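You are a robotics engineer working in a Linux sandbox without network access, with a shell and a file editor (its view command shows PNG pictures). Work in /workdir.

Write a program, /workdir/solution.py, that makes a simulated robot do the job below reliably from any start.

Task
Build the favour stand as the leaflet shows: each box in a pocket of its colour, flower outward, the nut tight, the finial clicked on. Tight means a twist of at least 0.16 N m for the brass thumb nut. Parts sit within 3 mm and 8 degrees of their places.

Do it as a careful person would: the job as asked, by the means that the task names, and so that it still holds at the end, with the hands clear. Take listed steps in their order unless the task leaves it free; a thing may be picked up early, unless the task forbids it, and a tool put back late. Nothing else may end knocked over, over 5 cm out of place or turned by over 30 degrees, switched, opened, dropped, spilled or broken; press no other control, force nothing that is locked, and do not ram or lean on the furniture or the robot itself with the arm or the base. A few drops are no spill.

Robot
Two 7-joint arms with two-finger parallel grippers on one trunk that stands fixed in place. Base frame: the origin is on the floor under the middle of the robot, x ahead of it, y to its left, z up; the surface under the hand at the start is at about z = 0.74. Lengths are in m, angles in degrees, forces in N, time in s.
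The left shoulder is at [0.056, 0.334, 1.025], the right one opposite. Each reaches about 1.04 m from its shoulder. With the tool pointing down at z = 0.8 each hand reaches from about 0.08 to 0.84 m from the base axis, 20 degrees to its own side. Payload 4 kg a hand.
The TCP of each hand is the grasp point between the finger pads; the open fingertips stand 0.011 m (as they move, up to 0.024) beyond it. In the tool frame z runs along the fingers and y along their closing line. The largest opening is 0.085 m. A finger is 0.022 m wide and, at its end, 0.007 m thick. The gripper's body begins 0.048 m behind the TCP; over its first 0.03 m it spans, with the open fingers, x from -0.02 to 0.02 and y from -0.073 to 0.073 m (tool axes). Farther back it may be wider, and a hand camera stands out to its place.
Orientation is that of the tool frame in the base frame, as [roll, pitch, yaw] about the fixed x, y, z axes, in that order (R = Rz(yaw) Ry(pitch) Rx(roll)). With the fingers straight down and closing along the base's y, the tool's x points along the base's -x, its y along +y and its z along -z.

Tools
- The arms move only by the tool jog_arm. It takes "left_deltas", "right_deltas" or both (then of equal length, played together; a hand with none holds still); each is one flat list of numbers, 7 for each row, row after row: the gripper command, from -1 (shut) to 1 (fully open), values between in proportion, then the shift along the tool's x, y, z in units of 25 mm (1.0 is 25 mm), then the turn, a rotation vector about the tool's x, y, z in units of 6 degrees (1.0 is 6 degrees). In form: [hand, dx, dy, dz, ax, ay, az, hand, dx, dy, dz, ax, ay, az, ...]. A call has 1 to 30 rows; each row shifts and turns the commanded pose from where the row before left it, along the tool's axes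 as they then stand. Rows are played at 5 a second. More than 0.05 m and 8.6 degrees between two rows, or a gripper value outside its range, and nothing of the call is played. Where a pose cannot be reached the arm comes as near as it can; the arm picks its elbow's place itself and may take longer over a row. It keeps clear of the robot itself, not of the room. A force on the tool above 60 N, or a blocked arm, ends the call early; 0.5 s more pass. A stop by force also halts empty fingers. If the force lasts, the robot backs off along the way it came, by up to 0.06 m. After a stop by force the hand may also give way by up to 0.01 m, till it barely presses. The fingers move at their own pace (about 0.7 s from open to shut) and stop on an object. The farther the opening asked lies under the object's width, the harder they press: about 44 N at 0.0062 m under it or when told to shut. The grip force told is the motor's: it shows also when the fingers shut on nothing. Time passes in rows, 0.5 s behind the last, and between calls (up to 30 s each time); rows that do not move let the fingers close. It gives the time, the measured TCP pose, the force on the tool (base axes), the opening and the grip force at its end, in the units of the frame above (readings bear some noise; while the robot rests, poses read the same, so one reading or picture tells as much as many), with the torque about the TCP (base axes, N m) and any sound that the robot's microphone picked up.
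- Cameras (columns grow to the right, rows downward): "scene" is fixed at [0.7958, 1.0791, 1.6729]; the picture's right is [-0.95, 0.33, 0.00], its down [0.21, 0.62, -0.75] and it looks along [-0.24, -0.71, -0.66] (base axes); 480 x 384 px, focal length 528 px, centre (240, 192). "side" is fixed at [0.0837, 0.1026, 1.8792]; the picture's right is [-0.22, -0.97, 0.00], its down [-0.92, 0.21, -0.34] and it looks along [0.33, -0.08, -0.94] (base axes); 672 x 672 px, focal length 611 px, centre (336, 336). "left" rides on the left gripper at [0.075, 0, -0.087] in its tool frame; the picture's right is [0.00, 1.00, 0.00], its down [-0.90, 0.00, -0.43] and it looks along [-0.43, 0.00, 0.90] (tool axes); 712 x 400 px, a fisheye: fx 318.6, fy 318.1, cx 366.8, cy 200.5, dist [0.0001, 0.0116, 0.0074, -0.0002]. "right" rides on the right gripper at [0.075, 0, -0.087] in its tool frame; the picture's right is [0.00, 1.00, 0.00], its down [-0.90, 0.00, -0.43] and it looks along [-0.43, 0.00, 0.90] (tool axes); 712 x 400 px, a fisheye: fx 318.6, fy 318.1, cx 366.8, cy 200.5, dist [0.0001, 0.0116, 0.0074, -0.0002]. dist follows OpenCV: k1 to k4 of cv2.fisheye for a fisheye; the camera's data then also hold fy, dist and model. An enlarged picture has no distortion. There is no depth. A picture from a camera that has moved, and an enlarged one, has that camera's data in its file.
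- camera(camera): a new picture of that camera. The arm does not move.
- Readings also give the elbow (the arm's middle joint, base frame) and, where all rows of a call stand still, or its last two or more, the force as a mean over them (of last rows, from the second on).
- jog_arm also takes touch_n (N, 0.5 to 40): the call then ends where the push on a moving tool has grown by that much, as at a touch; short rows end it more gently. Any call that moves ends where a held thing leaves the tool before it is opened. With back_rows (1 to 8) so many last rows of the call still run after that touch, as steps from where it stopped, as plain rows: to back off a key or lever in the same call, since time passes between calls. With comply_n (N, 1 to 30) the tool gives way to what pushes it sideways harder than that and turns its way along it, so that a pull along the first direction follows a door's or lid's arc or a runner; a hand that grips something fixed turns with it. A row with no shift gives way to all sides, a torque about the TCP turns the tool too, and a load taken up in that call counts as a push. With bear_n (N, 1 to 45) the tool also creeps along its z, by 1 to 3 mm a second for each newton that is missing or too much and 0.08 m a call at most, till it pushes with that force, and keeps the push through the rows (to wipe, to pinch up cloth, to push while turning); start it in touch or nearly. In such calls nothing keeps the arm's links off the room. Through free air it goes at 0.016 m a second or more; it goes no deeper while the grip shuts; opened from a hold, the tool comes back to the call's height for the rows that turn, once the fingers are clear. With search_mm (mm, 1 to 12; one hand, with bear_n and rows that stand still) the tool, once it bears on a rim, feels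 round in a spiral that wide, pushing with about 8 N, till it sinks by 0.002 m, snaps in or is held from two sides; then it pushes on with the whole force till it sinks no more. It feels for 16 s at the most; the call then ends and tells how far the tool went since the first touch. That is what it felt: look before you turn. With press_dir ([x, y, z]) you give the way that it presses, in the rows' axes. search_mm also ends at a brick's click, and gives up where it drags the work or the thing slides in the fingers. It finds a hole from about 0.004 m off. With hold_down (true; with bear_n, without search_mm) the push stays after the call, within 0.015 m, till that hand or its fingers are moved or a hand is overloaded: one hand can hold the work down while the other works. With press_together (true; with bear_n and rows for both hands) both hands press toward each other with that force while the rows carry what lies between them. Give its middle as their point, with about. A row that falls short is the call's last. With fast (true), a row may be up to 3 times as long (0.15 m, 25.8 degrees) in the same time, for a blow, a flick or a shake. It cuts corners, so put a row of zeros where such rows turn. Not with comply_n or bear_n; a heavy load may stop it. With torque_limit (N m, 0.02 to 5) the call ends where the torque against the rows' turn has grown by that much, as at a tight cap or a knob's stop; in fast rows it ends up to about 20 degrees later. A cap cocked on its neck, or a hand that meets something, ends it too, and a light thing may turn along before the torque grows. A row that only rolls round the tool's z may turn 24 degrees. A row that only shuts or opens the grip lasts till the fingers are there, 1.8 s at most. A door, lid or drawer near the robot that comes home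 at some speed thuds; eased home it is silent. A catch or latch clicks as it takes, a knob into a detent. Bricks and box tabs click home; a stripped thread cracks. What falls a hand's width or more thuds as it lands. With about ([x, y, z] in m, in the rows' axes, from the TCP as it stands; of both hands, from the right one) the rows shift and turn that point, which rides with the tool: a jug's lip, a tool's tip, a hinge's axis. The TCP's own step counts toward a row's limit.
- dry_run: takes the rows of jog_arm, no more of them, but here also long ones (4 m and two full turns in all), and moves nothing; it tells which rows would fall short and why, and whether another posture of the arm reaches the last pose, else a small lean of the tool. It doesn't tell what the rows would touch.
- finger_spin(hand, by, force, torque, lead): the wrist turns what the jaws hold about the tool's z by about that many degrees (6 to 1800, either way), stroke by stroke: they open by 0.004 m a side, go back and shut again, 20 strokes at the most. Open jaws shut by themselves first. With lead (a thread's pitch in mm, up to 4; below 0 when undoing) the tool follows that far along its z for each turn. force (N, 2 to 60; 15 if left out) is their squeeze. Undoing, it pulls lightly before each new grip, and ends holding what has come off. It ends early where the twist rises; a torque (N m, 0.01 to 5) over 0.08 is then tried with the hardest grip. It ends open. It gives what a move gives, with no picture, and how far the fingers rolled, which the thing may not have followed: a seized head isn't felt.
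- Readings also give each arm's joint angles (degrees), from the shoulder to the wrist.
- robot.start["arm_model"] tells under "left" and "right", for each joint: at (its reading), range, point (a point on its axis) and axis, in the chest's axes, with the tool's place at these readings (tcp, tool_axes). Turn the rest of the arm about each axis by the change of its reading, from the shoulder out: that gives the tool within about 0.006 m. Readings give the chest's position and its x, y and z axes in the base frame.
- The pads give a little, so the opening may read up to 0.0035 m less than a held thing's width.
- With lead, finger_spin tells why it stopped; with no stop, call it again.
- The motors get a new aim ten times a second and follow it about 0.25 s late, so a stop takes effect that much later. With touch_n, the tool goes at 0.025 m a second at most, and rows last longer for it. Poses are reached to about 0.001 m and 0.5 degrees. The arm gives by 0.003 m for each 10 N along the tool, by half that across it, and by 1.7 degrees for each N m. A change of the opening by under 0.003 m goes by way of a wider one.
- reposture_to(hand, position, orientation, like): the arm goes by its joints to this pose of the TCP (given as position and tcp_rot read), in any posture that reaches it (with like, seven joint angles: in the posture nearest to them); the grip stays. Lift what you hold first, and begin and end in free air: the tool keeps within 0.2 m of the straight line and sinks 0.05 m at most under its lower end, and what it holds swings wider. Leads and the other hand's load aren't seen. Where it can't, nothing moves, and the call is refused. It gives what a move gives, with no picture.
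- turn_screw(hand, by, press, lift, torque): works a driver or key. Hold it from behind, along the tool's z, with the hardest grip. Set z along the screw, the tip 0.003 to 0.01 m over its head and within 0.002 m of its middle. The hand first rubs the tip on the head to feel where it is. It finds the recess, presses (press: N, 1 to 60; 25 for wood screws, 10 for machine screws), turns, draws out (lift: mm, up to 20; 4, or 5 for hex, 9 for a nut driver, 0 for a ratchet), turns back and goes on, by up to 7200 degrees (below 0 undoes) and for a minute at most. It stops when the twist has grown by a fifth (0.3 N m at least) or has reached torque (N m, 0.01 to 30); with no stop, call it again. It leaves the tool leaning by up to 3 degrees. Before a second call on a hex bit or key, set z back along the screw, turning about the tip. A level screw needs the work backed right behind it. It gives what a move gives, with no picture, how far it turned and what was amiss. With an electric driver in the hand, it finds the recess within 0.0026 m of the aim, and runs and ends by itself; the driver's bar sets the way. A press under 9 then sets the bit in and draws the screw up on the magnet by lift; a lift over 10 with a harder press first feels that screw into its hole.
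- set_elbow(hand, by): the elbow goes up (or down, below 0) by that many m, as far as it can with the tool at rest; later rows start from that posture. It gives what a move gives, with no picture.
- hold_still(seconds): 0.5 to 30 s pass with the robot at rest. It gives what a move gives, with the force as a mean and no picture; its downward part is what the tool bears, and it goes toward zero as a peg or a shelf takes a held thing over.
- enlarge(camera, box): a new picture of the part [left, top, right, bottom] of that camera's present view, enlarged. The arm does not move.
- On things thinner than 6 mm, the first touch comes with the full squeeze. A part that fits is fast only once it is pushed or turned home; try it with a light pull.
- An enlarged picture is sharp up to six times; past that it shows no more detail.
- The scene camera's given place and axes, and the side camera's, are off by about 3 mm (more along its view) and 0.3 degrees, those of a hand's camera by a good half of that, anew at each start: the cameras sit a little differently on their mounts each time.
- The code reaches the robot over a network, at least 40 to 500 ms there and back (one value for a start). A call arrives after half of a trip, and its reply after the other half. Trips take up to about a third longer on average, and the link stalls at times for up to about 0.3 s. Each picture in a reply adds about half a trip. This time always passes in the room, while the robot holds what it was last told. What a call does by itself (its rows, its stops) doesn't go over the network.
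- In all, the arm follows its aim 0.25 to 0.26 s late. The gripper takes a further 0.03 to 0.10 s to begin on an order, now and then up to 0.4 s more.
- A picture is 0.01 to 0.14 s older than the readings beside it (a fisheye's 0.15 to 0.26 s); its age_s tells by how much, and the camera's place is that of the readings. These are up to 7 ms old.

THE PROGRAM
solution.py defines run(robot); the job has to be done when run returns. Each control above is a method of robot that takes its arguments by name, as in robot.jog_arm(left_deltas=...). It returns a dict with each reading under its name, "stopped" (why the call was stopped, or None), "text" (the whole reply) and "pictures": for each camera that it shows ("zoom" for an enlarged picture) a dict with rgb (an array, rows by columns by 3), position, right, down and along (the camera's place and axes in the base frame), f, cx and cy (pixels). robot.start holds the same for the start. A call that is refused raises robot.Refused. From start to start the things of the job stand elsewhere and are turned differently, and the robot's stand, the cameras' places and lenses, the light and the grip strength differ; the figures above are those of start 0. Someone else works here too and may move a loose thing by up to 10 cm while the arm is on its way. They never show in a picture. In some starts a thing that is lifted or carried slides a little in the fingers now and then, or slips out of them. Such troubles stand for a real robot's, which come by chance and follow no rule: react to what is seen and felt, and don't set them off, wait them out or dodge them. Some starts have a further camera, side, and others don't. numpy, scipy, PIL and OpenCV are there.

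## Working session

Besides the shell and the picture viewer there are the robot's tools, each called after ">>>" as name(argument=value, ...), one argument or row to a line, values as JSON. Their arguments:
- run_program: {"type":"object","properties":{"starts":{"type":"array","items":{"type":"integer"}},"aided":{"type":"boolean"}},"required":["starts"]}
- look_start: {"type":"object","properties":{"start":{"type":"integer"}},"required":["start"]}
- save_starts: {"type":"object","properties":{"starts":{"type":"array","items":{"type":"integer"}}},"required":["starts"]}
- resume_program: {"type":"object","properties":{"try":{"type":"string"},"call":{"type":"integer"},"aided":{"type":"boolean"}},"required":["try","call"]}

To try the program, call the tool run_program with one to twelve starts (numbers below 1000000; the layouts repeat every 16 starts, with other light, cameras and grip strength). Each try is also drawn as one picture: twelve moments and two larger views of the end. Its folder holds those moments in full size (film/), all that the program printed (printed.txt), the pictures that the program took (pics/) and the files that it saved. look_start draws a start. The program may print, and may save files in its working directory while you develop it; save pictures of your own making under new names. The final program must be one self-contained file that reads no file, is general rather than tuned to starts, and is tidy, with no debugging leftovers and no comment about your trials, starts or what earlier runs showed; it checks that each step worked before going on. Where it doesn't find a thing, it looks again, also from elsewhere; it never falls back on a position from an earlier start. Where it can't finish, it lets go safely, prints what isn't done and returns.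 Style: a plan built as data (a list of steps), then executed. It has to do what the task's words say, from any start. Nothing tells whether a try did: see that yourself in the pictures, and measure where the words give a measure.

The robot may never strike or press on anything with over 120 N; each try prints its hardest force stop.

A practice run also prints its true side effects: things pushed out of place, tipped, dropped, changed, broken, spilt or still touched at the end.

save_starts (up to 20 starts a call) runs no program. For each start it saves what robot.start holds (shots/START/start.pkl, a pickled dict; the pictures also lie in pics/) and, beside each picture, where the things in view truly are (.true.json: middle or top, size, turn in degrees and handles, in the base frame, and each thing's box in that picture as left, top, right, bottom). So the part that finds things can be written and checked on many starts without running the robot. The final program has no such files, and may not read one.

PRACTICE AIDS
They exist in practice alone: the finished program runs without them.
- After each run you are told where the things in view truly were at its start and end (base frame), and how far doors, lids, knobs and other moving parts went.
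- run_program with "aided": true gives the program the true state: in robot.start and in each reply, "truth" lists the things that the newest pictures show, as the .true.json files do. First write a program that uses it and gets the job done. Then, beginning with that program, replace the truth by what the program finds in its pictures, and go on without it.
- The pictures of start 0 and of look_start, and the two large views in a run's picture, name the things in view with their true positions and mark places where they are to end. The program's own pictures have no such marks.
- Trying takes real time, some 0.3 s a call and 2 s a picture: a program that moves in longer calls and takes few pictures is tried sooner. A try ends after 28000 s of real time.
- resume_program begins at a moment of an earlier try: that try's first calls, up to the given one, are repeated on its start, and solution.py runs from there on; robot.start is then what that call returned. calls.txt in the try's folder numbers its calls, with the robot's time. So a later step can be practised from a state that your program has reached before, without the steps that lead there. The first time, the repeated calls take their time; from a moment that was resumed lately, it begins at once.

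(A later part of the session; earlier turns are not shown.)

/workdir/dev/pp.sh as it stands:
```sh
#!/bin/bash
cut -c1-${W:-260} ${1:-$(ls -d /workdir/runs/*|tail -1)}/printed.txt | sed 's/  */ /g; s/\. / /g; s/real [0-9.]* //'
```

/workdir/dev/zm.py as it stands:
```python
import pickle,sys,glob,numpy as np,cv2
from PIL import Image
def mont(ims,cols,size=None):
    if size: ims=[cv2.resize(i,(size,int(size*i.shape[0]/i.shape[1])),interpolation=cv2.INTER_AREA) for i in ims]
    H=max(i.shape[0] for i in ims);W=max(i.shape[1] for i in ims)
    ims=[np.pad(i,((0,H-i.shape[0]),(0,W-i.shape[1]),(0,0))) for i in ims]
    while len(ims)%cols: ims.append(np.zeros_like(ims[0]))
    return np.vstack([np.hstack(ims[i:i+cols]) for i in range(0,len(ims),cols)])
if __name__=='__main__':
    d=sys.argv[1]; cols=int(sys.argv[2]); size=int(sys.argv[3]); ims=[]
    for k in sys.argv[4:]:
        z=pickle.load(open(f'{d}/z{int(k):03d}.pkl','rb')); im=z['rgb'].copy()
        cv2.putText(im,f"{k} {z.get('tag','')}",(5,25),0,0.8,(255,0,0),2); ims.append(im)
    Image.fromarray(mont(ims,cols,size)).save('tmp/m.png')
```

```bash
cd /workdir; W=700 dev/pp.sh | grep -v '^zoom' | grep -v '^left\|^chest\|^right_' | head -40; python3 dev/zm.py $(ls -d runs/*|tail -1) 5 390 0 1 2 3 4
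```

```text
go [-26 41 -23 93 19 50 86.] r t 164.0 err [ 0.3 0.1 -0.6] [ 0.1 -0 -0.2] None [-26 42 -23 92 20 50 85.] [-1.0, -0.3, -0.3] 0.0557
grip 0.17647058823529416 t 165.0 0.0497 0.1 [0.0, 0.8, 0.3] None
mv r t 168.6 err [-2.3 1 1 ] [0.1 0 0.3] None [-25 47 -21 95 23 42 83.] [0.2, -0.2, 0.6] 0.0497
grip -1 t 169.8 0.0294 44.0 [1.1, -0.2, -0.1] None
mv r t 172.9 err [ 2.1 -0.9 0.6] [-0.4 0 -0.2] None [-28 32 -27 80 15 71 89.] [-0.4, 0.3, 0.5] 0.0294
go [ 23 48 -19 48 14 85 143.] r t 176.4 err [ 0.5 0.2 -0.6] [-0.2 0.1 0 ] None [ 23 49 -19 47 14 86 143.] [-0.1, -0.7, -0.5] 0.0294
mv r t 177.6 err [-1.3 -0.3 0.9] [ 0.3 -0.1 0 ] None [ 22 49 -19 49 14 83 143.] [0.7, 0.1, -0.5] 0.0294
mv r t 181.3 err [-0.7 0.2 10.5] [-0.2 0.4 0.1] stopped in row 14 (right hand): the force on the tool changed by as much as was asked; the commanded pose now lies on the row's line, as far along as the tool got [ 22 50 -19 51 15 81 143.] [-2.7, 1.1, -0.1] 0.0294
 {'stopped in row 14 (right hand)': "the force on the tool changed by as much as was asked; the commanded pose now lies on the row's line, as far along as the tool got"}
jog_arm {'bear_n': 4} t 182.9 [0.6014, -0.0206, 0.9348] [-179.8, -0.3, -179.9] F [-5.0, -0.4, 3.5] T [-0.05, 0.11, -0.02] 0.0294 q7 142.8 {'stopped': None, "right joints allow a turn about the tool's z of": [350.0, -40.0]}
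jog_arm {'bear_n': 4, 'torque_limit': 0.1} t 188.2 [0.6031, -0.0207, 0.9344] [-179.8, 0.0, -0.1] F [-2.2, -0.4, 5.6] T [0.02, 0.05, 0.01] 0.0294 q7 -22.7 {'stopped': None, "right joints allow a turn about the tool's z of": [170.0, -220.0]}
finger_spin {'by': 1800, 'lead': 1, 'torque': 0.22} t 249.9 [0.603, -0.0207, 0.9323] [179.4, 0.2, -149.9] F [-0.1, -0.7, -0.5] T [0.01, 0.01, -0.03] 0.0441 q7 -165.7 {'stopped': None, 'fingers rolled': 870.0, 'strokes': 6}
t: 249.9
fingers rolled: 870.0
strokes: 6
finger_spin {'by': 1800, 'lead': 1, 'torque': 0.22} t 321.4 [0.602, -0.0211, 0.9302] [-179.3, 0.7, -140.1] F [0.1, -0.1, -0.4] T [0.0, -0.01, -0.02] 0.0441 q7 -157.4 {'stopped': None, 'fingers rolled': 890.0, 'strokes': 6}
finger_spin {'by': 1800, 'lead': 1, 'torque': 0.22} t 370.8 [0.6022, -0.021, 0.9301] [-180.0, -1.0, 5.1] F [0.7, 1.0, 0.9] T [0.03, -0.02, 0.02] 0.0438 q7 -25.1 {'stopped': 'the twist at the wrist rose to the torque asked for', 'fingers rolled': 373.0, 'strokes': 5}
```

View /workdir/tmp/m.png

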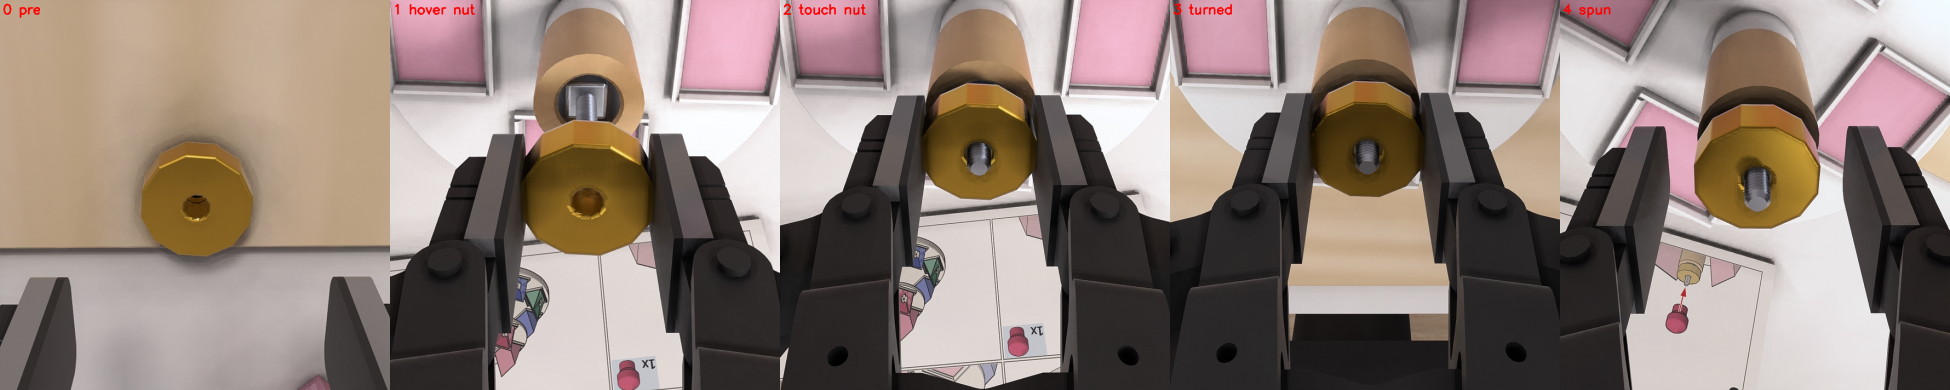

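```bash
cd /workdir; ls; ls dev runs tmp; wc -l dev/*; cat dev/lib1.py
```

```text
dev
pics
runs
shots
solution.py
start0
tmp
dev:
eng.py
kin.py
lib0.py
lib1.py
pp.sh
vz.py
zm.py

runs:
002_start0
003_start0
004_start0
005_start0
007_start0
008_start0

tmp:
a.py
cal0.pkl
k.py
l.png
m.png
m1.png
mont.py
scene.png
side0.png
side1.png
side2.png
side3.png
tab.py
   69 dev/eng.py
   17 dev/kin.py
   60 dev/lib0.py
  104 dev/lib1.py
    2 dev/pp.sh
   34 dev/vz.py
   14 dev/zm.py
  300 total
import numpy as np, time, pickle
from scipy.spatial.transform import Rotation as Rot
def Rz(a): return Rot.from_euler('z',a,degrees=True).as_matrix()
def Ry(a): return Rot.from_euler('y',a,degrees=True).as_matrix()
def Rx(a): return Rot.from_euler('x',a,degrees=True).as_matrix()
DOWN=np.diag([-1.,1,-1])
CAMP=np.array([0.075,0,-0.087])
LIM=np.array([175,126,175,145,175,117,175.])
SG={'left':np.array([-1,1,1,1,1,1,1.]),'right':np.array([1,1,-1,1,-1,1,-1.])}
L1,L2,L3=0.4207,0.3144,0.3095
def wrap(a): return (a+180)%360-180
def ik(h,p,R):
    S=np.array([0.06,0.33 if h=='left' else -0.33,1.0248]); W=p-L3*R[:,2]; d=np.linalg.norm(W-S)
    if not 0.25<d<0.73: return np.zeros((0,7)),np.zeros((0,3)),np.zeros(0)
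    n=(W-S)/d; up=np.array([0,0,1.])-n[2]*n; up/=np.linalg.norm(up); sd=np.cross(n,up)
    a=(L1**2+d*d-L2**2)/(2*d); hh=np.sqrt(L1**2-a*a); Q=[];Es=[];F=[]
    for ph in range(-60,61,5):
        E=S+a*n+hh*(np.cos(np.radians(ph))*up+np.sin(np.radians(ph))*sd)
        u=(E-S)/L1; f=(W-E)/L2
        t1=np.degrees(np.arctan2(u[1],u[0])); t2=np.degrees(np.arccos(u[2])); t4=np.degrees(np.arccos(u@f))
        R2=Rz(t1)@Ry(t2); g=R2.T@f; t3=np.degrees(np.arctan2(g[1],g[0]))
        M=(R2@Rz(t3)@Ry(t4)).T@R@np.diag([-1,-1,1.])
        t6=np.degrees(np.arccos(np.clip(M[2,2],-1,1))); t5=np.degrees(np.arctan2(M[1,2],M[0,2])); t7=np.degrees(np.arctan2(M[2,1],-M[2,0]))
        for w in ([t5,t6,t7],[t5+180,-t6,t7+180]):
            q=wrap(np.array([t1,t2,t3,t4,*w]))*SG[h]
            if np.all(np.abs(q)<LIM-4): Q.append(q);Es.append(E);F.append(ph)
    return np.array(Q).reshape(-1,7),np.array(Es).reshape(-1,3),np.array(F)
class B:
    def __init__(s,robot):
        s.r=robot; s.last=robot.start; s.n=0; s.grip={h:float(np.clip(robot.start[h+'_gripper_width']/0.0425-1,-1,1)) for h in SG}
    def pose(s,h):
        return np.array(s.last[h+'_position']),Rot.from_euler('xyz',s.last[h+'_tcp_rot'],degrees=True).as_matrix()
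    def rep(s,h,p,R,t0,tag=''):
        q,Q=s.pose(h)
        print(tag,h[0],'t',s.last['t'],'real %.1f'%(time.time()-t0),'err',np.round((q-p)*1e3,1),np.round(Rot.from_matrix(Q@R.T).as_rotvec(degrees=True),1),s.last['stopped'],np.round(s.last[h+'_joint angles']),s.last[h+'_contact_force'],s.last[h+'_gripper_width'])
    def rows(s,h,p,R,step=0.04,turn=8):
        p0,R0=s.pose(h)
        rv=Rot.from_matrix(R0.T@R).as_rotvec()
        n=max(1,int(np.ceil(max(np.linalg.norm(p-p0)/step,np.degrees(np.linalg.norm(rv))/turn))))
        out=[]
        for i in range(n):
            Ri=R0@Rot.from_rotvec(rv*i/n).as_matrix()
            out.append([s.grip[h],*(Ri.T@(p-p0)/n/0.025),*(np.degrees(rv)/n/6)])
        return out
    def move(s,h,p,R,step=0.04,turn=8,fix=0,**kw):
        p=np.array(p,float)
        for k in range(fix+1):
            rows=s.rows(h,p,R,step,turn); t0=time.time()
            while rows:
                s.last=s.r.jog_arm(**{h+'_deltas':[float(x) for r in rows[:30] for x in r]},**kw); rows=rows[30:]
            s.rep(h,p,R,t0,'jog')
            if s.last['stopped']: break
    def go(s,h,p,R):
        p=np.array(p,float); Q,E,F=ik(h,p,R)
        if not len(Q): print('NO IK',h,p); return False
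        cur=np.array(s.last[h+'_joint angles'])
        c=(F-(15 if h=='right' else -15))**2/100+np.maximum(0,np.abs(E[:,1])-0.5)*300+(np.maximum(0,np.abs(Q)-LIM+20)**2).sum(1)/30+np.abs(Q-cur).sum(1)/100+np.abs(Q[:,4])/50
        q=Q[np.argmin(c)]; t0=time.time()
        try: s.last=s.r.reposture_to(hand=h,position=p.tolist(),orientation=Rot.from_matrix(R).as_euler('xyz',degrees=True).tolist(),like=q.tolist())
        except s.r.Refused as e: print('REFUSED',e,np.round(q)); return False
        s.rep(h,p,R,t0,'go '+str(np.round(q))); return True
    def setgrip(s,h,g,n=1):
        s.grip[h]=g
        s.last=s.r.jog_arm(**{h+'_deltas':[g,0,0,0,0,0,0]*n})
        print('grip',g,'t',s.last['t'],s.last[h+'_gripper_width'],s.last[h+'_gripper_force'],s.last[h+'_contact_force'],s.last['stopped'])
    def save(s,z,h,tag,r):
        p,R=s.pose(h) if h in SG else (None,None)
        z=dict(z,hand=h,tcp=p,R=R,tag=tag,read={k:v for k,v in s.last.items() if k not in('pictures','text','arm_model','truth')},truth=r.get('truth'))
        pickle.dump(z,open(f'z{s.n:03d}.pkl','wb')); s.n+=1
        return z
    def wide(s,h,tag='wide'):
        r=s.r.camera(camera=h); print('wide',s.n)
        return s.save(r['pictures'][h],h,tag,r)
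    def box(s,h,box,tag=''):
        r=s.r.enlarge(camera=h,box=box); print('zoom',s.n,tag)
        return s.save(r['pictures']['zoom'],h,tag,r)
    def zoom(s,h,P,rad,tag=''):
        p,R=s.pose(h); c=p+R@CAMP
        A=R@np.array([[0,1,0],[-0.9026,0,-0.4305],[-0.4305,0,0.9026]]).T
        v=A.T@(np.array(P)-c); d=np.linalg.norm(v)
        th=np.arccos(v[2]/d); u=v[:2]/max(1e-9,np.linalg.norm(v[:2]))
        x,y=np.array([366.8,200.5])+318.4*th*(1+0.0116*th**4+0.0074*th**6)*u
        w=318.4*rad/d; wy=max(2,min(w,y,400-y))
        box=[float(np.clip(x-w,0,700)),float(np.clip(y-wy,0,390)),float(np.clip(x+w,10,712)),float(np.clip(y+wy,10,400))]
        return s.box(h,box,tag)
    def view(s,h,P,dist,yaw=0,tilt=0,off=12):
        R=Rz(yaw)@DOWN@Ry(tilt)
        a=R@Ry(off)@np.array([-0.4305,0,0.9026])
        return s.go(h,np.array(P)-a*dist-R@CAMP,R)
def tipz(w): return 0.024-0.057*(1-np.sqrt(1-((w/2-0.0055)/0.057)**2))
def gv(w): return float(np.clip(w/0.0425-1,-1,1))
def mv(b,h,p,R,step=0.02,still=2,**kw):
    p=np.array(p,float); rows=b.rows(h,p,R,step)+[[b.grip[h],0,0,0,0,0,0]]*still; t0=time.time()
    b.last=b.r.jog_arm(**{h+'_deltas':[float(x) for r in rows for x in r]},**kw); b.rep(h,p,R,t0,'mv')
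    extra={k:v for k,v in b.last.items() if not k.startswith(('left_','right_','chest')) and k not in('text','t','stopped','pictures','truth','arm_model') and 'joints allow' not in k}
    if extra: print('   ',extra)
def tool(P,yaw,tilt,depth):
    R=Rz(yaw)@DOWN@Ry(tilt); return np.array(P)-R[:,2]*depth,R
UP=np.array([0,0,1.])
def call(b,name,h='right',**kw):
    t0=time.time(); b.last=getattr(b.r,name)(**kw); L=b.last
    extra={k:v for k,v in L.items() if not k.startswith(('left_','right_','chest')) and k not in('text','t','pictures','truth','arm_model')}
    print(name,{k:v for k,v in kw.items() if 'deltas' not in k and k!='hand'},'t',L['t'],'real %.0f'%(time.time()-t0),L[h+'_position'],L[h+'_tcp_rot'],'F',L[h+'_contact_force'],'T',L[h+'_ft_torque'],L[h+'_gripper_width'],'q7',L[h+'_joint angles'][6],extra)
    return L
```

```bash
cd /workdir; cat dev/kin.py dev/eng.py dev/vz.py dev/zm.py dev/pp.sh tmp/tab.py; tail -60 solution.py
```

```text
import numpy as np
from scipy.spatial.transform import Rotation as Rot
def skew(a): return np.array([[0,-a[2],a[1]],[a[2],0,-a[0]],[-a[1],a[0],0.]])
class Arm:
    def __init__(s,start,h):
        m=start['arm_model'][h]; A=np.array(start['chest axes']).T; c=np.array(start['chest position'])
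        s.at=np.radians(m['at']); s.lim=np.radians(m['range'])
        s.pt=np.array(m['point'])@A.T+c; s.ax=np.array(m['axis'])@A.T; s.ax/=np.linalg.norm(s.ax,axis=1)[:,None]
        s.tcp=A@m['tcp']+c; s.R=A@np.array(m['tool_axes']).T
        s.K=[skew(a) for a in s.ax]; s.K2=[k@k for k in s.K]
    def fk(s,q):
        R=np.eye(3); t=np.zeros(3); P=[];X=[]
        for i,d in enumerate(q-s.at):
            P.append(R@s.pt[i]+t); X.append(R@s.ax[i])
            E=np.eye(3)+np.sin(d)*s.K[i]+(1-np.cos(d))*s.K2[i]
            t=t+R@(s.pt[i]-E@s.pt[i]); R=R@E
        return R@s.tcp+t,R@s.R,np.array(P),np.array(X)
import numpy as np, cv2
from scipy.spatial.transform import Rotation
def unit(v): return v/(np.linalg.norm(v,axis=-1,keepdims=True)+1e-12)
def frame(position=(0,0,0),rotation=None):
    T=np.eye(4); T[:3,3]=position
    if rotation is not None: T[:3,:3]=rotation
    return T
def turn(axis,deg): return frame(rotation=Rotation.from_euler(axis,deg,degrees=True).as_matrix())
def apply(T,P): return np.asarray(P)@T[:3,:3].T+T[:3,3]
def nudge(T,d):
    return frame(T[:3,3]+d[:3],Rotation.from_rotvec(d[3:]).as_matrix()@T[:3,:3])
def ramp(x,a,b): return np.clip((x-a)/(b-a),0,1)
class View:
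    def __init__(s,pic,white,mount=np.eye(4)):
        s.pic=pic; s.rgb=pic['rgb']; s.f=pic['f']
        U,_,Vt=np.linalg.svd(np.array([pic['right'],pic['down'],pic['along']]).T)
        s.given=frame(pic['position'],U@Vt); s.pose=s.given@mount
        s.tone=np.log(cv2.GaussianBlur(s.rgb.astype(np.float32),(0,0),0.8)+8)
        s.a=s.tone[...,0]-s.tone[...,1]-np.float32(white[0]); s.b=s.tone[...,2]-s.tone[...,1]-np.float32(white[1]); s.masks={}
    @property
    def eye(s): return s.pose[:3,3]
    def project(s,P):
        v=(P-s.eye)@s.pose[:3,:3]
        return s.f*v[...,:2]/v[...,2:]+[s.pic['cx'],s.pic['cy']]
    def sample(s,img,P):
        uv=(s.project(P)-0.5).astype(np.float32)
        return cv2.remap(img,uv[...,0],uv[...,1],cv2.INTER_LINEAR,borderMode=cv2.BORDER_REPLICATE)
    def mask(s,c):
        if c not in s.masks:
            a,b=s.a,s.b
            m={'blue':lambda:ramp(b-0.6*np.abs(a+0.15*b),0.06,0.24),
               'mint':lambda:ramp(-a-np.abs(b-0.38*a),0.04,0.2),
               'pink':lambda:ramp(a-1.2*np.abs(b-0.33*a),0.06,0.24),
               'wood':lambda:ramp(-b,0.19,0.31),
               'brass':lambda:ramp(-b,0.25,0.6),
               'dark':lambda:-s.tone[...,1]*2,'light':lambda:s.tone[...,1]*2,'edge':lambda:a*0}[c]()
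            s.masks[c]=m.astype(np.float32)
        return s.masks[c]
K=np.arange(-5,6); K=-K*np.exp(-K**2/12.5); K=K/K[K>0].sum()
def measure(groups,T,view,reach):
    out=[]
    for col,X,Tn,O,*tag in groups:
        X=apply(T,X); R=T[:3,:3]; N=unit(np.cross(Tn@R.T,X-view.eye)); N*=np.sign(np.sum(N*(O@R.T),1))[:,None]
        uv=view.project(X); ok=np.all((uv>4)&(uv<np.array(view.rgb.shape[1::-1])-4),1)
        if ok.sum()<1: continue
        X,N=X[ok],N[ok]
        px=np.linalg.norm(X.mean(0)-view.eye)/view.f; ds=max(reach/15,0.5*px); s=np.arange(-20,21)*ds
        P=X[:,None]+s[None,:,None]*N[:,None]
        win=lambda v:np.lib.stride_tricks.sliding_window_view(v,11,axis=1)@K
        st=win(view.sample(view.mask(col),P)); g=np.linalg.norm(win(view.sample(view.tone,P)),axis=2)
        E=np.tanh(np.maximum(st,0))+0.5*g/(g+0.3); s=s[5:-5]
        k=np.clip(np.argmax(E*np.exp(-0.5*(s/max(reach,2*px))**2),1),1,len(s)-2); i=np.arange(len(k))
        e0,e1,e2=E[i,k-1],E[i,k],E[i,k+1]
        r=s[k]+ds*np.clip((e2-e0)/(2*np.maximum(2*e1-e0-e2,1e-6)),-1,1)
        out.append((X,N,r,e1,np.asarray(tag[0])[ok] if tag else np.zeros(len(r))))
    return [np.concatenate(v) for v in zip(*out)]
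def seg(a,b,n):
    t=(np.arange(n)+0.5)/n; return a+t[:,None]*(b-a),np.tile(unit(b-a),(n,1))
def pocket_edges(eye,cols,rad,z,hx=0.017,hy=0.023,rim=None):
    G=[]
    for i,c in enumerate(cols):
        F=turn('z',360/len(cols)*i)@frame([rad,0,z]); e=apply(np.linalg.inv(F),eye); X=[];Tn=[];O=[];tag=[]
        for j,(o,h,l) in enumerate([((1,0,0),hx,hy),((-1,0,0),hx,hy),((0,1,0),hy,hx),((0,-1,0),hy,hx)]):
            o=np.array(o,float); t=np.cross([0,0,1],o); slope=(e@o-h)/e[2]
            d,u=(0,0) if rim is None else min(rim,key=lambda r:r[0]-slope*r[1])
            m=o*(h+d)+[0,0,u]; x,tn=seg(m-t*l*0.7,m+t*l*0.7,6)
            X.append(apply(F,x));Tn.append(tn@F[:3,:3].T);O.append(np.tile(F[:3,:3]@o,(6,1)));tag+= [[j,slope]]*6
        G.append((c,np.vstack(X),np.vstack(Tn),np.vstack(O),np.array(tag)))
    return G
import pickle,numpy as np,cv2
from PIL import Image
from zm import mont
np.set_printoptions(precision=4,suppress=True,linewidth=170)
def Z(d,k): return pickle.load(open(f'/workdir/runs/{d}/z{k:03d}.pkl','rb'))
def proj(z,P):
    v=(np.asarray(P)-z['position'])@np.array([z['right'],z['down'],z['along']]).T
    if z.get('model')=='fisheye':
        r=np.hypot(v[...,0],v[...,1])+1e-12; th=np.arctan2(r,v[...,2]); k=z['dist']
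        s=th*(1+k[0]*th**2+k[1]*th**4+k[2]*th**6+k[3]*th**8)/r
        return np.stack([z['f']*s*v[...,0]+z['cx'],z['fy']*s*v[...,1]+z['cy']],-1)
    return z['f']*v[...,:2]/v[...,2:]+[z['cx'],z['cy']]
def rect(z,O,U,V,ur,vr,res,grid,gamma=1,half=0.5):
    u=np.arange(ur[0],ur[1],res); v=np.arange(vr[0],vr[1],res)
    P=np.array(O)+u[None,:,None]*np.array(U)+v[:,None,None]*np.array(V)
    m=(proj(z,P)-half).astype(np.float32)
    im=cv2.remap(z['rgb'],m[...,0],m[...,1],cv2.INTER_LINEAR)
    im=(255*(im/255)**gamma).astype(np.uint8); ov=im.copy()
    for g in np.arange(np.ceil(ur[0]/grid),ur[1]/grid):
        x=int(round((g*grid-ur[0])/res)); cv2.line(ov,(x,0),(x,9999),(255,0,0),1); cv2.putText(im,f'{g*grid*1e3:.0f}',(x+1,10),0,0.35,(0,0,255),1)
    for g in np.arange(np.ceil(vr[0]/grid),vr[1]/grid):
        y=int(round((g*grid-vr[0])/res)); cv2.line(ov,(0,y),(9999,y),(255,0,0),1); cv2.putText(im,f'{g*grid*1e3:.0f}',(0,y-1),0,0.35,(0,0,255),1)
    return cv2.addWeighted(im,0.75,ov,0.25,0)
def show(ims,cols,size=None,name='m'): Image.fromarray(mont(ims,cols,size)).save(f'/workdir/tmp/{name}.png')
def ray(z,uv):
    x=(uv[0]-z['cx'])/z['f']; y=(uv[1]-z['cy'])/z['f']
    d=x*z['right']+y*z['down']+z['along']; return d/np.linalg.norm(d)
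def tri(*obs):
    A=0;b=0
    for z,uv in obs:
        d=ray(z,uv); M=np.eye(3)-np.outer(d,d); A=A+M; b=b+M@z['position']
    P=np.linalg.solve(A,b); return P,np.round([np.linalg.norm(proj(z,P)-uv) for z,uv in obs],1)
def onz(z,uv,h):
    d=ray(z,uv); return z['position']+d*(h-z['position'][2])/d[2]
import pickle,sys,glob,numpy as np,cv2
from PIL import Image
def mont(ims,cols,size=None):
    if size: ims=[cv2.resize(i,(size,int(size*i.shape[0]/i.shape[1])),interpolation=cv2.INTER_AREA) for i in ims]
    H=max(i.shape[0] for i in ims);W=max(i.shape[1] for i in ims)
    ims=[np.pad(i,((0,H-i.shape[0]),(0,W-i.shape[1]),(0,0))) for i in ims]
    while len(ims)%cols: ims.append(np.zeros_like(ims[0]))
    return np.vstack([np.hstack(ims[i:i+cols]) for i in range(0,len(ims),cols)])
if __name__=='__main__':
    d=sys.argv[1]; cols=int(sys.argv[2]); size=int(sys.argv[3]); ims=[]
    for k in sys.argv[4:]:
        z=pickle.load(open(f'{d}/z{int(k):03d}.pkl','rb')); im=z['rgb'].copy()
        cv2.putText(im,f"{k} {z.get('tag','')}",(5,25),0,0.8,(255,0,0),2); ims.append(im)
    Image.fromarray(mont(ims,cols,size)).save('tmp/m.png')
#!/bin/bash
cut -c1-${W:-260} ${1:-$(ls -d /workdir/runs/*|tail -1)}/printed.txt | sed 's/  */ /g; s/\. / /g; s/real [0-9.]* //'
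import json,glob,sys
for i in map(int,sys.argv[1:]):
    T={}
    for f in glob.glob(f'shots/{i}/pics/*.true.json'):
        for t in json.load(open(f))['things']:
            T[(t['name'],tuple(t['centre']))]=t
    print('--',i,len(T))
    s=''
    for k,t in sorted(T.items()):
        n=t['name'].replace('small ','').replace(' favour box','').replace('favour stand ','')
        s+=f"{n}({t['centre'][0]:.3f},{t['centre'][1]:.3f},{t['centre'][2]:.3f} y{t['yaw']:.0f}"+(f" T{t['tilt']}" if t['tilt'] else '')+") "
        extra=set(t)-{'name','centre','size','yaw','tilt','foot_top_z','box'}
        if extra: s+=str({e:t[e] for e in extra})
    print(s)
    for k,t in T.items(): S.add((t['name'],tuple(t['size']))) if 'S' in globals() else globals().update(S={(t['name'],tuple(t['size']))})
print(sorted(S))
        s.grip[h]=g
        s.last=s.r.jog_arm(**{h+'_deltas':[g,0,0,0,0,0,0]*n})
        print('grip',g,'t',s.last['t'],s.last[h+'_gripper_width'],s.last[h+'_gripper_force'],s.last[h+'_contact_force'],s.last['stopped'])
    def save(s,z,h,tag,r):
        p,R=s.pose(h) if h in SG else (None,None)
        z=dict(z,hand=h,tcp=p,R=R,tag=tag,read={k:v for k,v in s.last.items() if k not in('pictures','text','arm_model','truth')},truth=r.get('truth'))
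        pickle.dump(z,open(f'z{s.n:03d}.pkl','wb')); s.n+=1
        return z
    def wide(s,h,tag='wide'):
        r=s.r.camera(camera=h); print('wide',s.n)
        return s.save(r['pictures'][h],h,tag,r)
    def box(s,h,box,tag=''):
        r=s.r.enlarge(camera=h,box=box); print('zoom',s.n,tag)
        return s.save(r['pictures']['zoom'],h,tag,r)
    def zoom(s,h,P,rad,tag=''):
        p,R=s.pose(h); c=p+R@CAMP
        A=R@np.array([[0,1,0],[-0.9026,0,-0.4305],[-0.4305,0,0.9026]]).T
        v=A.T@(np.array(P)-c); d=np.linalg.norm(v)
        th=np.arccos(v[2]/d); u=v[:2]/max(1e-9,np.linalg.norm(v[:2]))
        x,y=np.array([366.8,200.5])+318.4*th*(1+0.0116*th**4+0.0074*th**6)*u
        w=318.4*rad/d; wy=max(2,min(w,y,400-y))
        box=[float(np.clip(x-w,0,700)),float(np.clip(y-wy,0,390)),float(np.clip(x+w,10,712)),float(np.clip(y+wy,10,400))]
        return s.box(h,box,tag)
    def view(s,h,P,dist,yaw=0,tilt=0,off=12):
        R=Rz(yaw)@DOWN@Ry(tilt)
        a=R@Ry(off)@np.array([-0.4305,0,0.9026])
        return s.go(h,np.array(P)-a*dist-R@CAMP,R)
def tipz(w): return 0.024-0.057*(1-np.sqrt(1-((w/2-0.0055)/0.057)**2))
def gv(w): return float(np.clip(w/0.0425-1,-1,1))
def mv(b,h,p,R,step=0.02,still=2,**kw):
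    p=np.array(p,float); rows=b.rows(h,p,R,step)+[[b.grip[h],0,0,0,0,0,0]]*still; t0=time.time()
    b.last=b.r.jog_arm(**{h+'_deltas':[float(x) for r in rows for x in r]},**kw); b.rep(h,p,R,t0,'mv')
    extra={k:v for k,v in b.last.items() if not k.startswith(('left_','right_','chest')) and k not in('text','t','stopped','pictures','truth','arm_model') and 'joints allow' not in k}
    if extra: print('   ',extra)
def tool(P,yaw,tilt,depth):
    R=Rz(yaw)@DOWN@Ry(tilt); return np.array(P)-R[:,2]*depth,R
UP=np.array([0,0,1.])
def call(b,name,h='right',**kw):
    t0=time.time(); b.last=getattr(b.r,name)(**kw); L=b.last
    extra={k:v for k,v in L.items() if not k.startswith(('left_','right_','chest')) and k not in('text','t','pictures','truth','arm_model')}
    print(name,{k:v for k,v in kw.items() if 'deltas' not in k and k!='hand'},'t',L['t'],'real %.0f'%(time.time()-t0),L[h+'_position'],L[h+'_tcp_rot'],'F',L[h+'_contact_force'],'T',L[h+'_ft_torque'],L[h+'_gripper_width'],'q7',L[h+'_joint angles'][6],extra)
    return L
def run(robot):
    b=B(robot); h='right'
    C=np.array([0.602,-0.0208,0.762])
    depth=tipz(0.029)
    p,R=tool([0.5476,-0.430,0.750],-90,0,depth)
    b.go(h,p+UP*0.06,R); b.setgrip(h,gv(0.05)); b.zoom(h,[0.5476,-0.43,0.755],0.05,'pre')
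    mv(b,h,p,R,touch_n=5); b.setgrip(h,-1); mv(b,h,p+UP*0.2,R)
    p,R=tool([C[0],C[1],0.929+0.002],0,0,depth)
    b.go(h,p+UP*0.015,R); mv(b,h,p+UP*0.005,R); b.zoom(h,[C[0],C[1],0.94],0.04,'hover nut')
    mv(b,h,p-UP*0.03,R,step=0.002,touch_n=4); b.zoom(h,[C[0],C[1],0.93],0.04,'touch nut')
    call(b,'jog_arm',right_deltas=[-1,0,0,0,0,0,0]*4,bear_n=4)
    call(b,'jog_arm',right_deltas=[-1,0,0,0,0,0,2]*15,bear_n=4,torque_limit=0.1)
    b.zoom(h,[C[0],C[1],0.93],0.04,'turned')
    for i in range(8):
        L=call(b,'finger_spin',hand=h,by=1800,lead=1,torque=0.22)
        if i==0: print(L['text'])
        b.zoom(h,[C[0],C[1],0.92],0.04,'spun')
        if L[h+'_position'][2]<0.905+depth+0.001 or L['stopped']: break
```

```bash
cd /workdir; python tmp/tab.py 0 1 2 3 4 5 6 7 8 9 10 11 12 13 14 15
```

```text
-- 0 16
base(0.602,-0.021,0.838 y88) long pillar(0.766,-0.370,0.777 y-177) short collar(0.354,-0.361,0.768 y-151) blue(0.346,0.279,0.771 y-34) blue(0.496,0.456,0.767 y71 T11) blue(0.501,0.352,0.771 y40) blue(0.745,0.276,0.763 y-27) mint(0.326,0.378,0.769 y69 T18) mint(0.426,0.459,0.767 y-123 T11) mint(0.496,0.198,0.771 y66) mint(0.621,0.486,0.763 y-6) pink(0.312,-0.195,0.767 y-80 T15) pink(0.337,0.143,0.771 y140) pink(0.419,0.054,0.771 y46) pink(0.584,-0.531,0.763 y-135) upper tier(0.560,-0.280,0.761 y-90) 
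-- 1 16
base(0.415,-0.060,0.838 y-90) long pillar(0.494,-0.587,0.777 y124) short collar(0.217,-0.457,0.764 y98 T16) blue(0.224,0.345,0.769 y32 T14) blue(0.359,0.319,0.771 y-159) blue(0.562,0.284,0.770 y138 T16) blue(0.628,0.208,0.763 y-88) mint(0.218,0.087,0.767 y87 T18) mint(0.272,0.204,0.771 y-44) mint(0.412,0.251,0.771 y10) mint(0.414,0.192,0.771 y-26) pink(0.219,-0.122,0.768 y121 T12) pink(0.224,-0.358,0.769 y-7 T16) pink(0.324,-0.282,0.771 y30) pink(0.395,0.419,0.763 y49) upper tier(0.560,-0.313,0.761 y-91 T5) 
-- 2 16
base(0.465,0.040,0.838 y-90) long pillar(0.337,-0.329,0.785 y166) short collar(0.434,-0.380,0.768 y-155) blue(0.426,0.354,0.771 y67) blue(0.529,0.298,0.771 y91) blue(0.563,0.445,0.771 y49) blue(0.596,0.522,0.763 y76) mint(0.264,0.275,0.768 y130 T10) mint(0.321,0.385,0.771 y-10) mint(0.335,0.479,0.771 y-43) mint(0.409,0.522,0.763 y160) pink(0.275,-0.010,0.769 y154 T14) pink(0.351,-0.169,0.771 y-68) pink(0.497,-0.462,0.763 y146) pink(0.647,-0.079,0.763 y-2) upper tier(0.621,-0.242,0.760 y158 T5) 
-- 3 16
base(0.515,-0.060,0.838 y-90) long pillar(0.460,-0.491,0.785 y75) short collar(0.728,-0.221,0.760 y37) blue(0.307,0.069,0.763 y90) blue(0.515,0.269,0.771 y-154) blue(0.583,0.288,0.771 y159) blue(0.654,0.283,0.771 y110) mint(0.350,0.312,0.771 y-32) mint(0.362,0.162,0.771 y163) mint(0.408,0.240,0.771 y-172) mint(0.638,0.217,0.771 y-20) pink(0.342,-0.180,0.771 y-154) pink(0.347,0.397,0.767 y-180 T17) pink(0.438,-0.398,0.771 y-97) pink(0.510,-0.580,0.763 y133) upper tier(0.560,-0.330,0.761 y-90) 
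-- 4 16
base(0.415,-0.060,0.838 y-90) long pillar(0.582,-0.552,0.777 y155) short collar(0.309,-0.267,0.768 y11) blue(0.236,0.280,0.771 y173) blue(0.463,0.320,0.771 y-6) blue(0.544,0.178,0.771 y84) blue(0.611,0.040,0.763 y35) mint(0.236,0.082,0.771 y39) mint(0.282,0.396,0.768 y113 T12) mint(0.347,0.342,0.771 y79) mint(0.541,0.330,0.771 y37) pink(0.223,-0.031,0.768 y-76 T17) pink(0.263,0.169,0.771 y-127) pink(0.395,-0.357,0.771 y-127) pink(0.432,-0.587,0.763 y179) upper tier(0.541,-0.306,0.761 y179) 
-- 5 16
base(0.650,0.043,0.838 y15) long pillar(0.743,-0.313,0.777 y-104) short collar(0.615,-0.376,0.768 y-2) blue(0.522,0.495,0.768 y105 T13) blue(0.611,0.395,0.771 y-113) blue(0.680,0.487,0.770 y42 T16) blue(0.763,0.276,0.763 y170) mint(0.367,0.425,0.767 y95 T18) mint(0.371,0.184,0.767 y-89 T20) mint(0.622,0.273,0.771 y-113) mint(0.700,0.373,0.771 y-117) pink(0.362,-0.229,0.767 y-99 T15) pink(0.392,-0.010,0.771 y-84) pink(0.436,-0.145,0.771 y19) pink(0.497,-0.361,0.771 y64) upper tier(0.610,-0.230,0.761 y-90) 
-- 6 16
base(0.615,0.040,0.838 y-90) long pillar(0.625,-0.447,0.756 y-6 T90) short collar(0.512,-0.128,0.768 y-167) blue(0.446,0.502,0.767 y-75 T10) blue(0.600,0.460,0.771 y142) blue(0.676,0.358,0.771 y-162) blue(0.830,0.231,0.763 y-172) mint(0.461,0.269,0.771 y-30) mint(0.540,0.451,0.771 y-93) mint(0.754,0.328,0.771 y121) mint(0.765,0.445,0.769 y168 T15) pink(0.414,-0.224,0.767 y-84 T15) pink(0.415,-0.291,0.768 y-163 T11) pink(0.423,0.381,0.769 y-129 T13) pink(0.535,-0.265,0.771 y-7) upper tier(0.691,-0.232,0.761 y70) 
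-- 7 16
base(0.465,-0.060,0.838 y-90) long pillar(0.382,-0.258,0.785 y123) short collar(0.633,-0.513,0.755 y-120 T90) blue(0.292,-0.089,0.771 y122) blue(0.456,0.326,0.771 y86) blue(0.486,0.429,0.763 y100) blue(0.621,0.135,0.768 y-31 T12) mint(0.347,0.428,0.763 y143) mint(0.363,0.158,0.771 y-42) mint(0.546,0.353,0.771 y55) mint(0.683,-0.117,0.763 y-171) pink(0.267,-0.202,0.768 y53 T11) pink(0.382,-0.583,0.763 y110) pink(0.394,-0.410,0.771 y94) pink(0.557,0.235,0.771 y-44) upper tier(0.510,-0.330,0.761 y-90) 
-- 8 16
base(0.657,-0.096,0.838 y85) long pillar(0.383,-0.609,0.777 y42) short collar(0.434,-0.488,0.768 y20) blue(0.492,0.149,0.771 y-39) blue(0.569,0.320,0.771 y-70) blue(0.651,0.103,0.771 y-144) blue(0.713,0.255,0.770 y-118 T17) mint(0.390,0.003,0.771 y145) mint(0.403,0.200,0.771 y-21) mint(0.585,0.396,0.763 y-105) mint(0.597,0.212,0.771 y-177) pink(0.376,-0.080,0.769 y105 T19) pink(0.486,-0.573,0.767 y-147 T10) pink(0.640,-0.541,0.771 y-100) pink(0.801,-0.468,0.763 y-110) upper tier(0.593,-0.369,0.761 y-90) 
-- 9 16
base(0.415,-0.010,0.838 y-90) long pillar(0.547,-0.491,0.777 y-77) short collar(0.212,-0.395,0.760 y120) blue(0.497,0.251,0.771 y38) blue(0.553,0.397,0.771 y55) blue(0.603,0.001,0.763 y92) blue(0.652,0.155,0.763 y137) mint(0.222,0.216,0.769 y131 T13) mint(0.239,0.454,0.767 y-62 T12) mint(0.410,0.451,0.768 y-54 T10) mint(0.622,0.082,0.763 y157) pink(0.206,-0.227,0.763 y-90) pink(0.215,-0.149,0.768 y38 T10) pink(0.343,-0.182,0.771 y-178) pink(0.475,0.185,0.771 y-80) upper tier(0.536,-0.271,0.761 y-30) 
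-- 10 16
base(0.465,-0.110,0.838 y-90) long pillar(0.529,-0.598,0.756 y-174 T90) short collar(0.302,-0.564,0.764 y180 T19) blue(0.416,0.347,0.768 y-52 T11) blue(0.448,0.152,0.771 y41) blue(0.516,0.291,0.771 y80) blue(0.617,0.126,0.768 y92 T22) mint(0.262,0.159,0.767 y-66 T14) mint(0.276,-0.112,0.769 y-27 T15) mint(0.319,0.278,0.771 y-121) mint(0.588,0.313,0.771 y18) pink(0.267,-0.386,0.768 y-61 T11) pink(0.274,0.083,0.769 y-111 T16) pink(0.359,-0.316,0.771 y-71) pink(0.586,-0.613,0.763 y-169) upper tier(0.585,-0.380,0.761 y145) 
-- 11 16
base(0.587,-0.158,0.838 y-10) long pillar(0.730,-0.557,0.777 y-64) short collar(0.305,-0.517,0.760 y38) blue(0.342,-0.079,0.771 y113) blue(0.376,0.301,0.768 y-138 T10) blue(0.520,0.065,0.771 y175) blue(0.650,0.174,0.771 y111) mint(0.339,0.191,0.771 y-63) mint(0.380,0.123,0.771 y-148) mint(0.454,0.347,0.763 y-40) mint(0.635,0.295,0.768 y148 T13) pink(0.380,-0.399,0.771 y27) pink(0.525,-0.619,0.768 y-105 T11) pink(0.525,0.138,0.771 y5) pink(0.733,-0.346,0.763 y175) upper tier(0.560,-0.430,0.761 y-90) 
-- 12 16
base(0.415,-0.060,0.838 y-90) long pillar(0.666,-0.394,0.777 y-176) short collar(0.402,-0.598,0.760 y-49) blue(0.240,0.048,0.771 y57) blue(0.254,0.337,0.771 y92) blue(0.283,0.450,0.763 y-80) blue(0.400,0.257,0.771 y-37) mint(0.458,0.388,0.770 y-43 T15) mint(0.544,0.285,0.771 y-100) mint(0.594,-0.016,0.763 y24) mint(0.640,0.077,0.763 y124) pink(0.211,-0.496,0.767 y173 T11) pink(0.217,0.244,0.768 y45 T11) pink(0.306,-0.383,0.771 y-163) pink(0.519,-0.515,0.768 y144 T12) upper tier(0.460,-0.330,0.761 y-90) 
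-- 13 16
base(0.515,0.090,0.838 y-90) long pillar(0.514,-0.400,0.755 y1 T90) short collar(0.474,-0.228,0.768 y53) blue(0.484,0.407,0.771 y-63) blue(0.543,0.478,0.771 y0) blue(0.581,0.384,0.771 y97) blue(0.719,0.251,0.763 y71) mint(0.336,0.410,0.771 y92) mint(0.413,0.261,0.771 y-170) mint(0.496,0.324,0.771 y107) mint(0.766,0.410,0.763 y-142) pink(0.320,-0.297,0.768 y108 T14) pink(0.321,-0.161,0.768 y165 T13) pink(0.387,-0.320,0.771 y-96) pink(0.605,0.279,0.771 y126) upper tier(0.622,-0.174,0.761 y-116) 
-- 14 16
base(0.465,-0.110,0.838 y-90) long pillar(0.376,-0.468,0.785 y117) short collar(0.692,-0.190,0.760 y-78) blue(0.328,0.070,0.771 y5) blue(0.547,0.343,0.769 y174 T30) blue(0.628,0.316,0.767 y8 T10) blue(0.647,-0.082,0.763 y-75) mint(0.273,0.322,0.769 y-173 T15) mint(0.433,0.114,0.771 y-162) mint(0.573,0.101,0.771 y-95) mint(0.694,0.240,0.763 y158) pink(0.260,-0.301,0.763 y-89) pink(0.455,-0.574,0.767 y-12 T15) pink(0.566,-0.575,0.767 y28 T17) pink(0.717,0.001,0.763 y-169) upper tier(0.614,-0.420,0.760 y13 T5) 
-- 15 16
base(0.415,0.040,0.838 y-90) long pillar(0.609,-0.342,0.756 y87 T90) short collar(0.338,-0.448,0.760 y-169) blue(0.282,0.257,0.771 y55) blue(0.480,0.239,0.771 y-161) blue(0.580,0.339,0.767 y128 T9) blue(0.636,0.204,0.763 y65) mint(0.412,0.535,0.763 y139) mint(0.413,0.425,0.771 y48) mint(0.503,0.498,0.767 y-169 T13) mint(0.528,0.441,0.771 y-177) pink(0.249,-0.251,0.771 y-7) pink(0.304,0.407,0.771 y133) pink(0.317,-0.376,0.771 y83) pink(0.623,-0.149,0.763 y152) upper tier(0.432,-0.203,0.761 y87) 
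[('favour stand base', (0.262, 0.262, 0.181)), ('long pillar', (0.032, 0.032, 0.075)), ('short collar', (0.032, 0.032, 0.04)), ('small blue favour box', (0.046, 0.034, 0.046)), ('small mint favour box', (0.046, 0.034, 0.046)), ('small pink favour box', (0.046, 0.034, 0.046)), ('upper tier', (0.168, 0.168, 0.026))]
```

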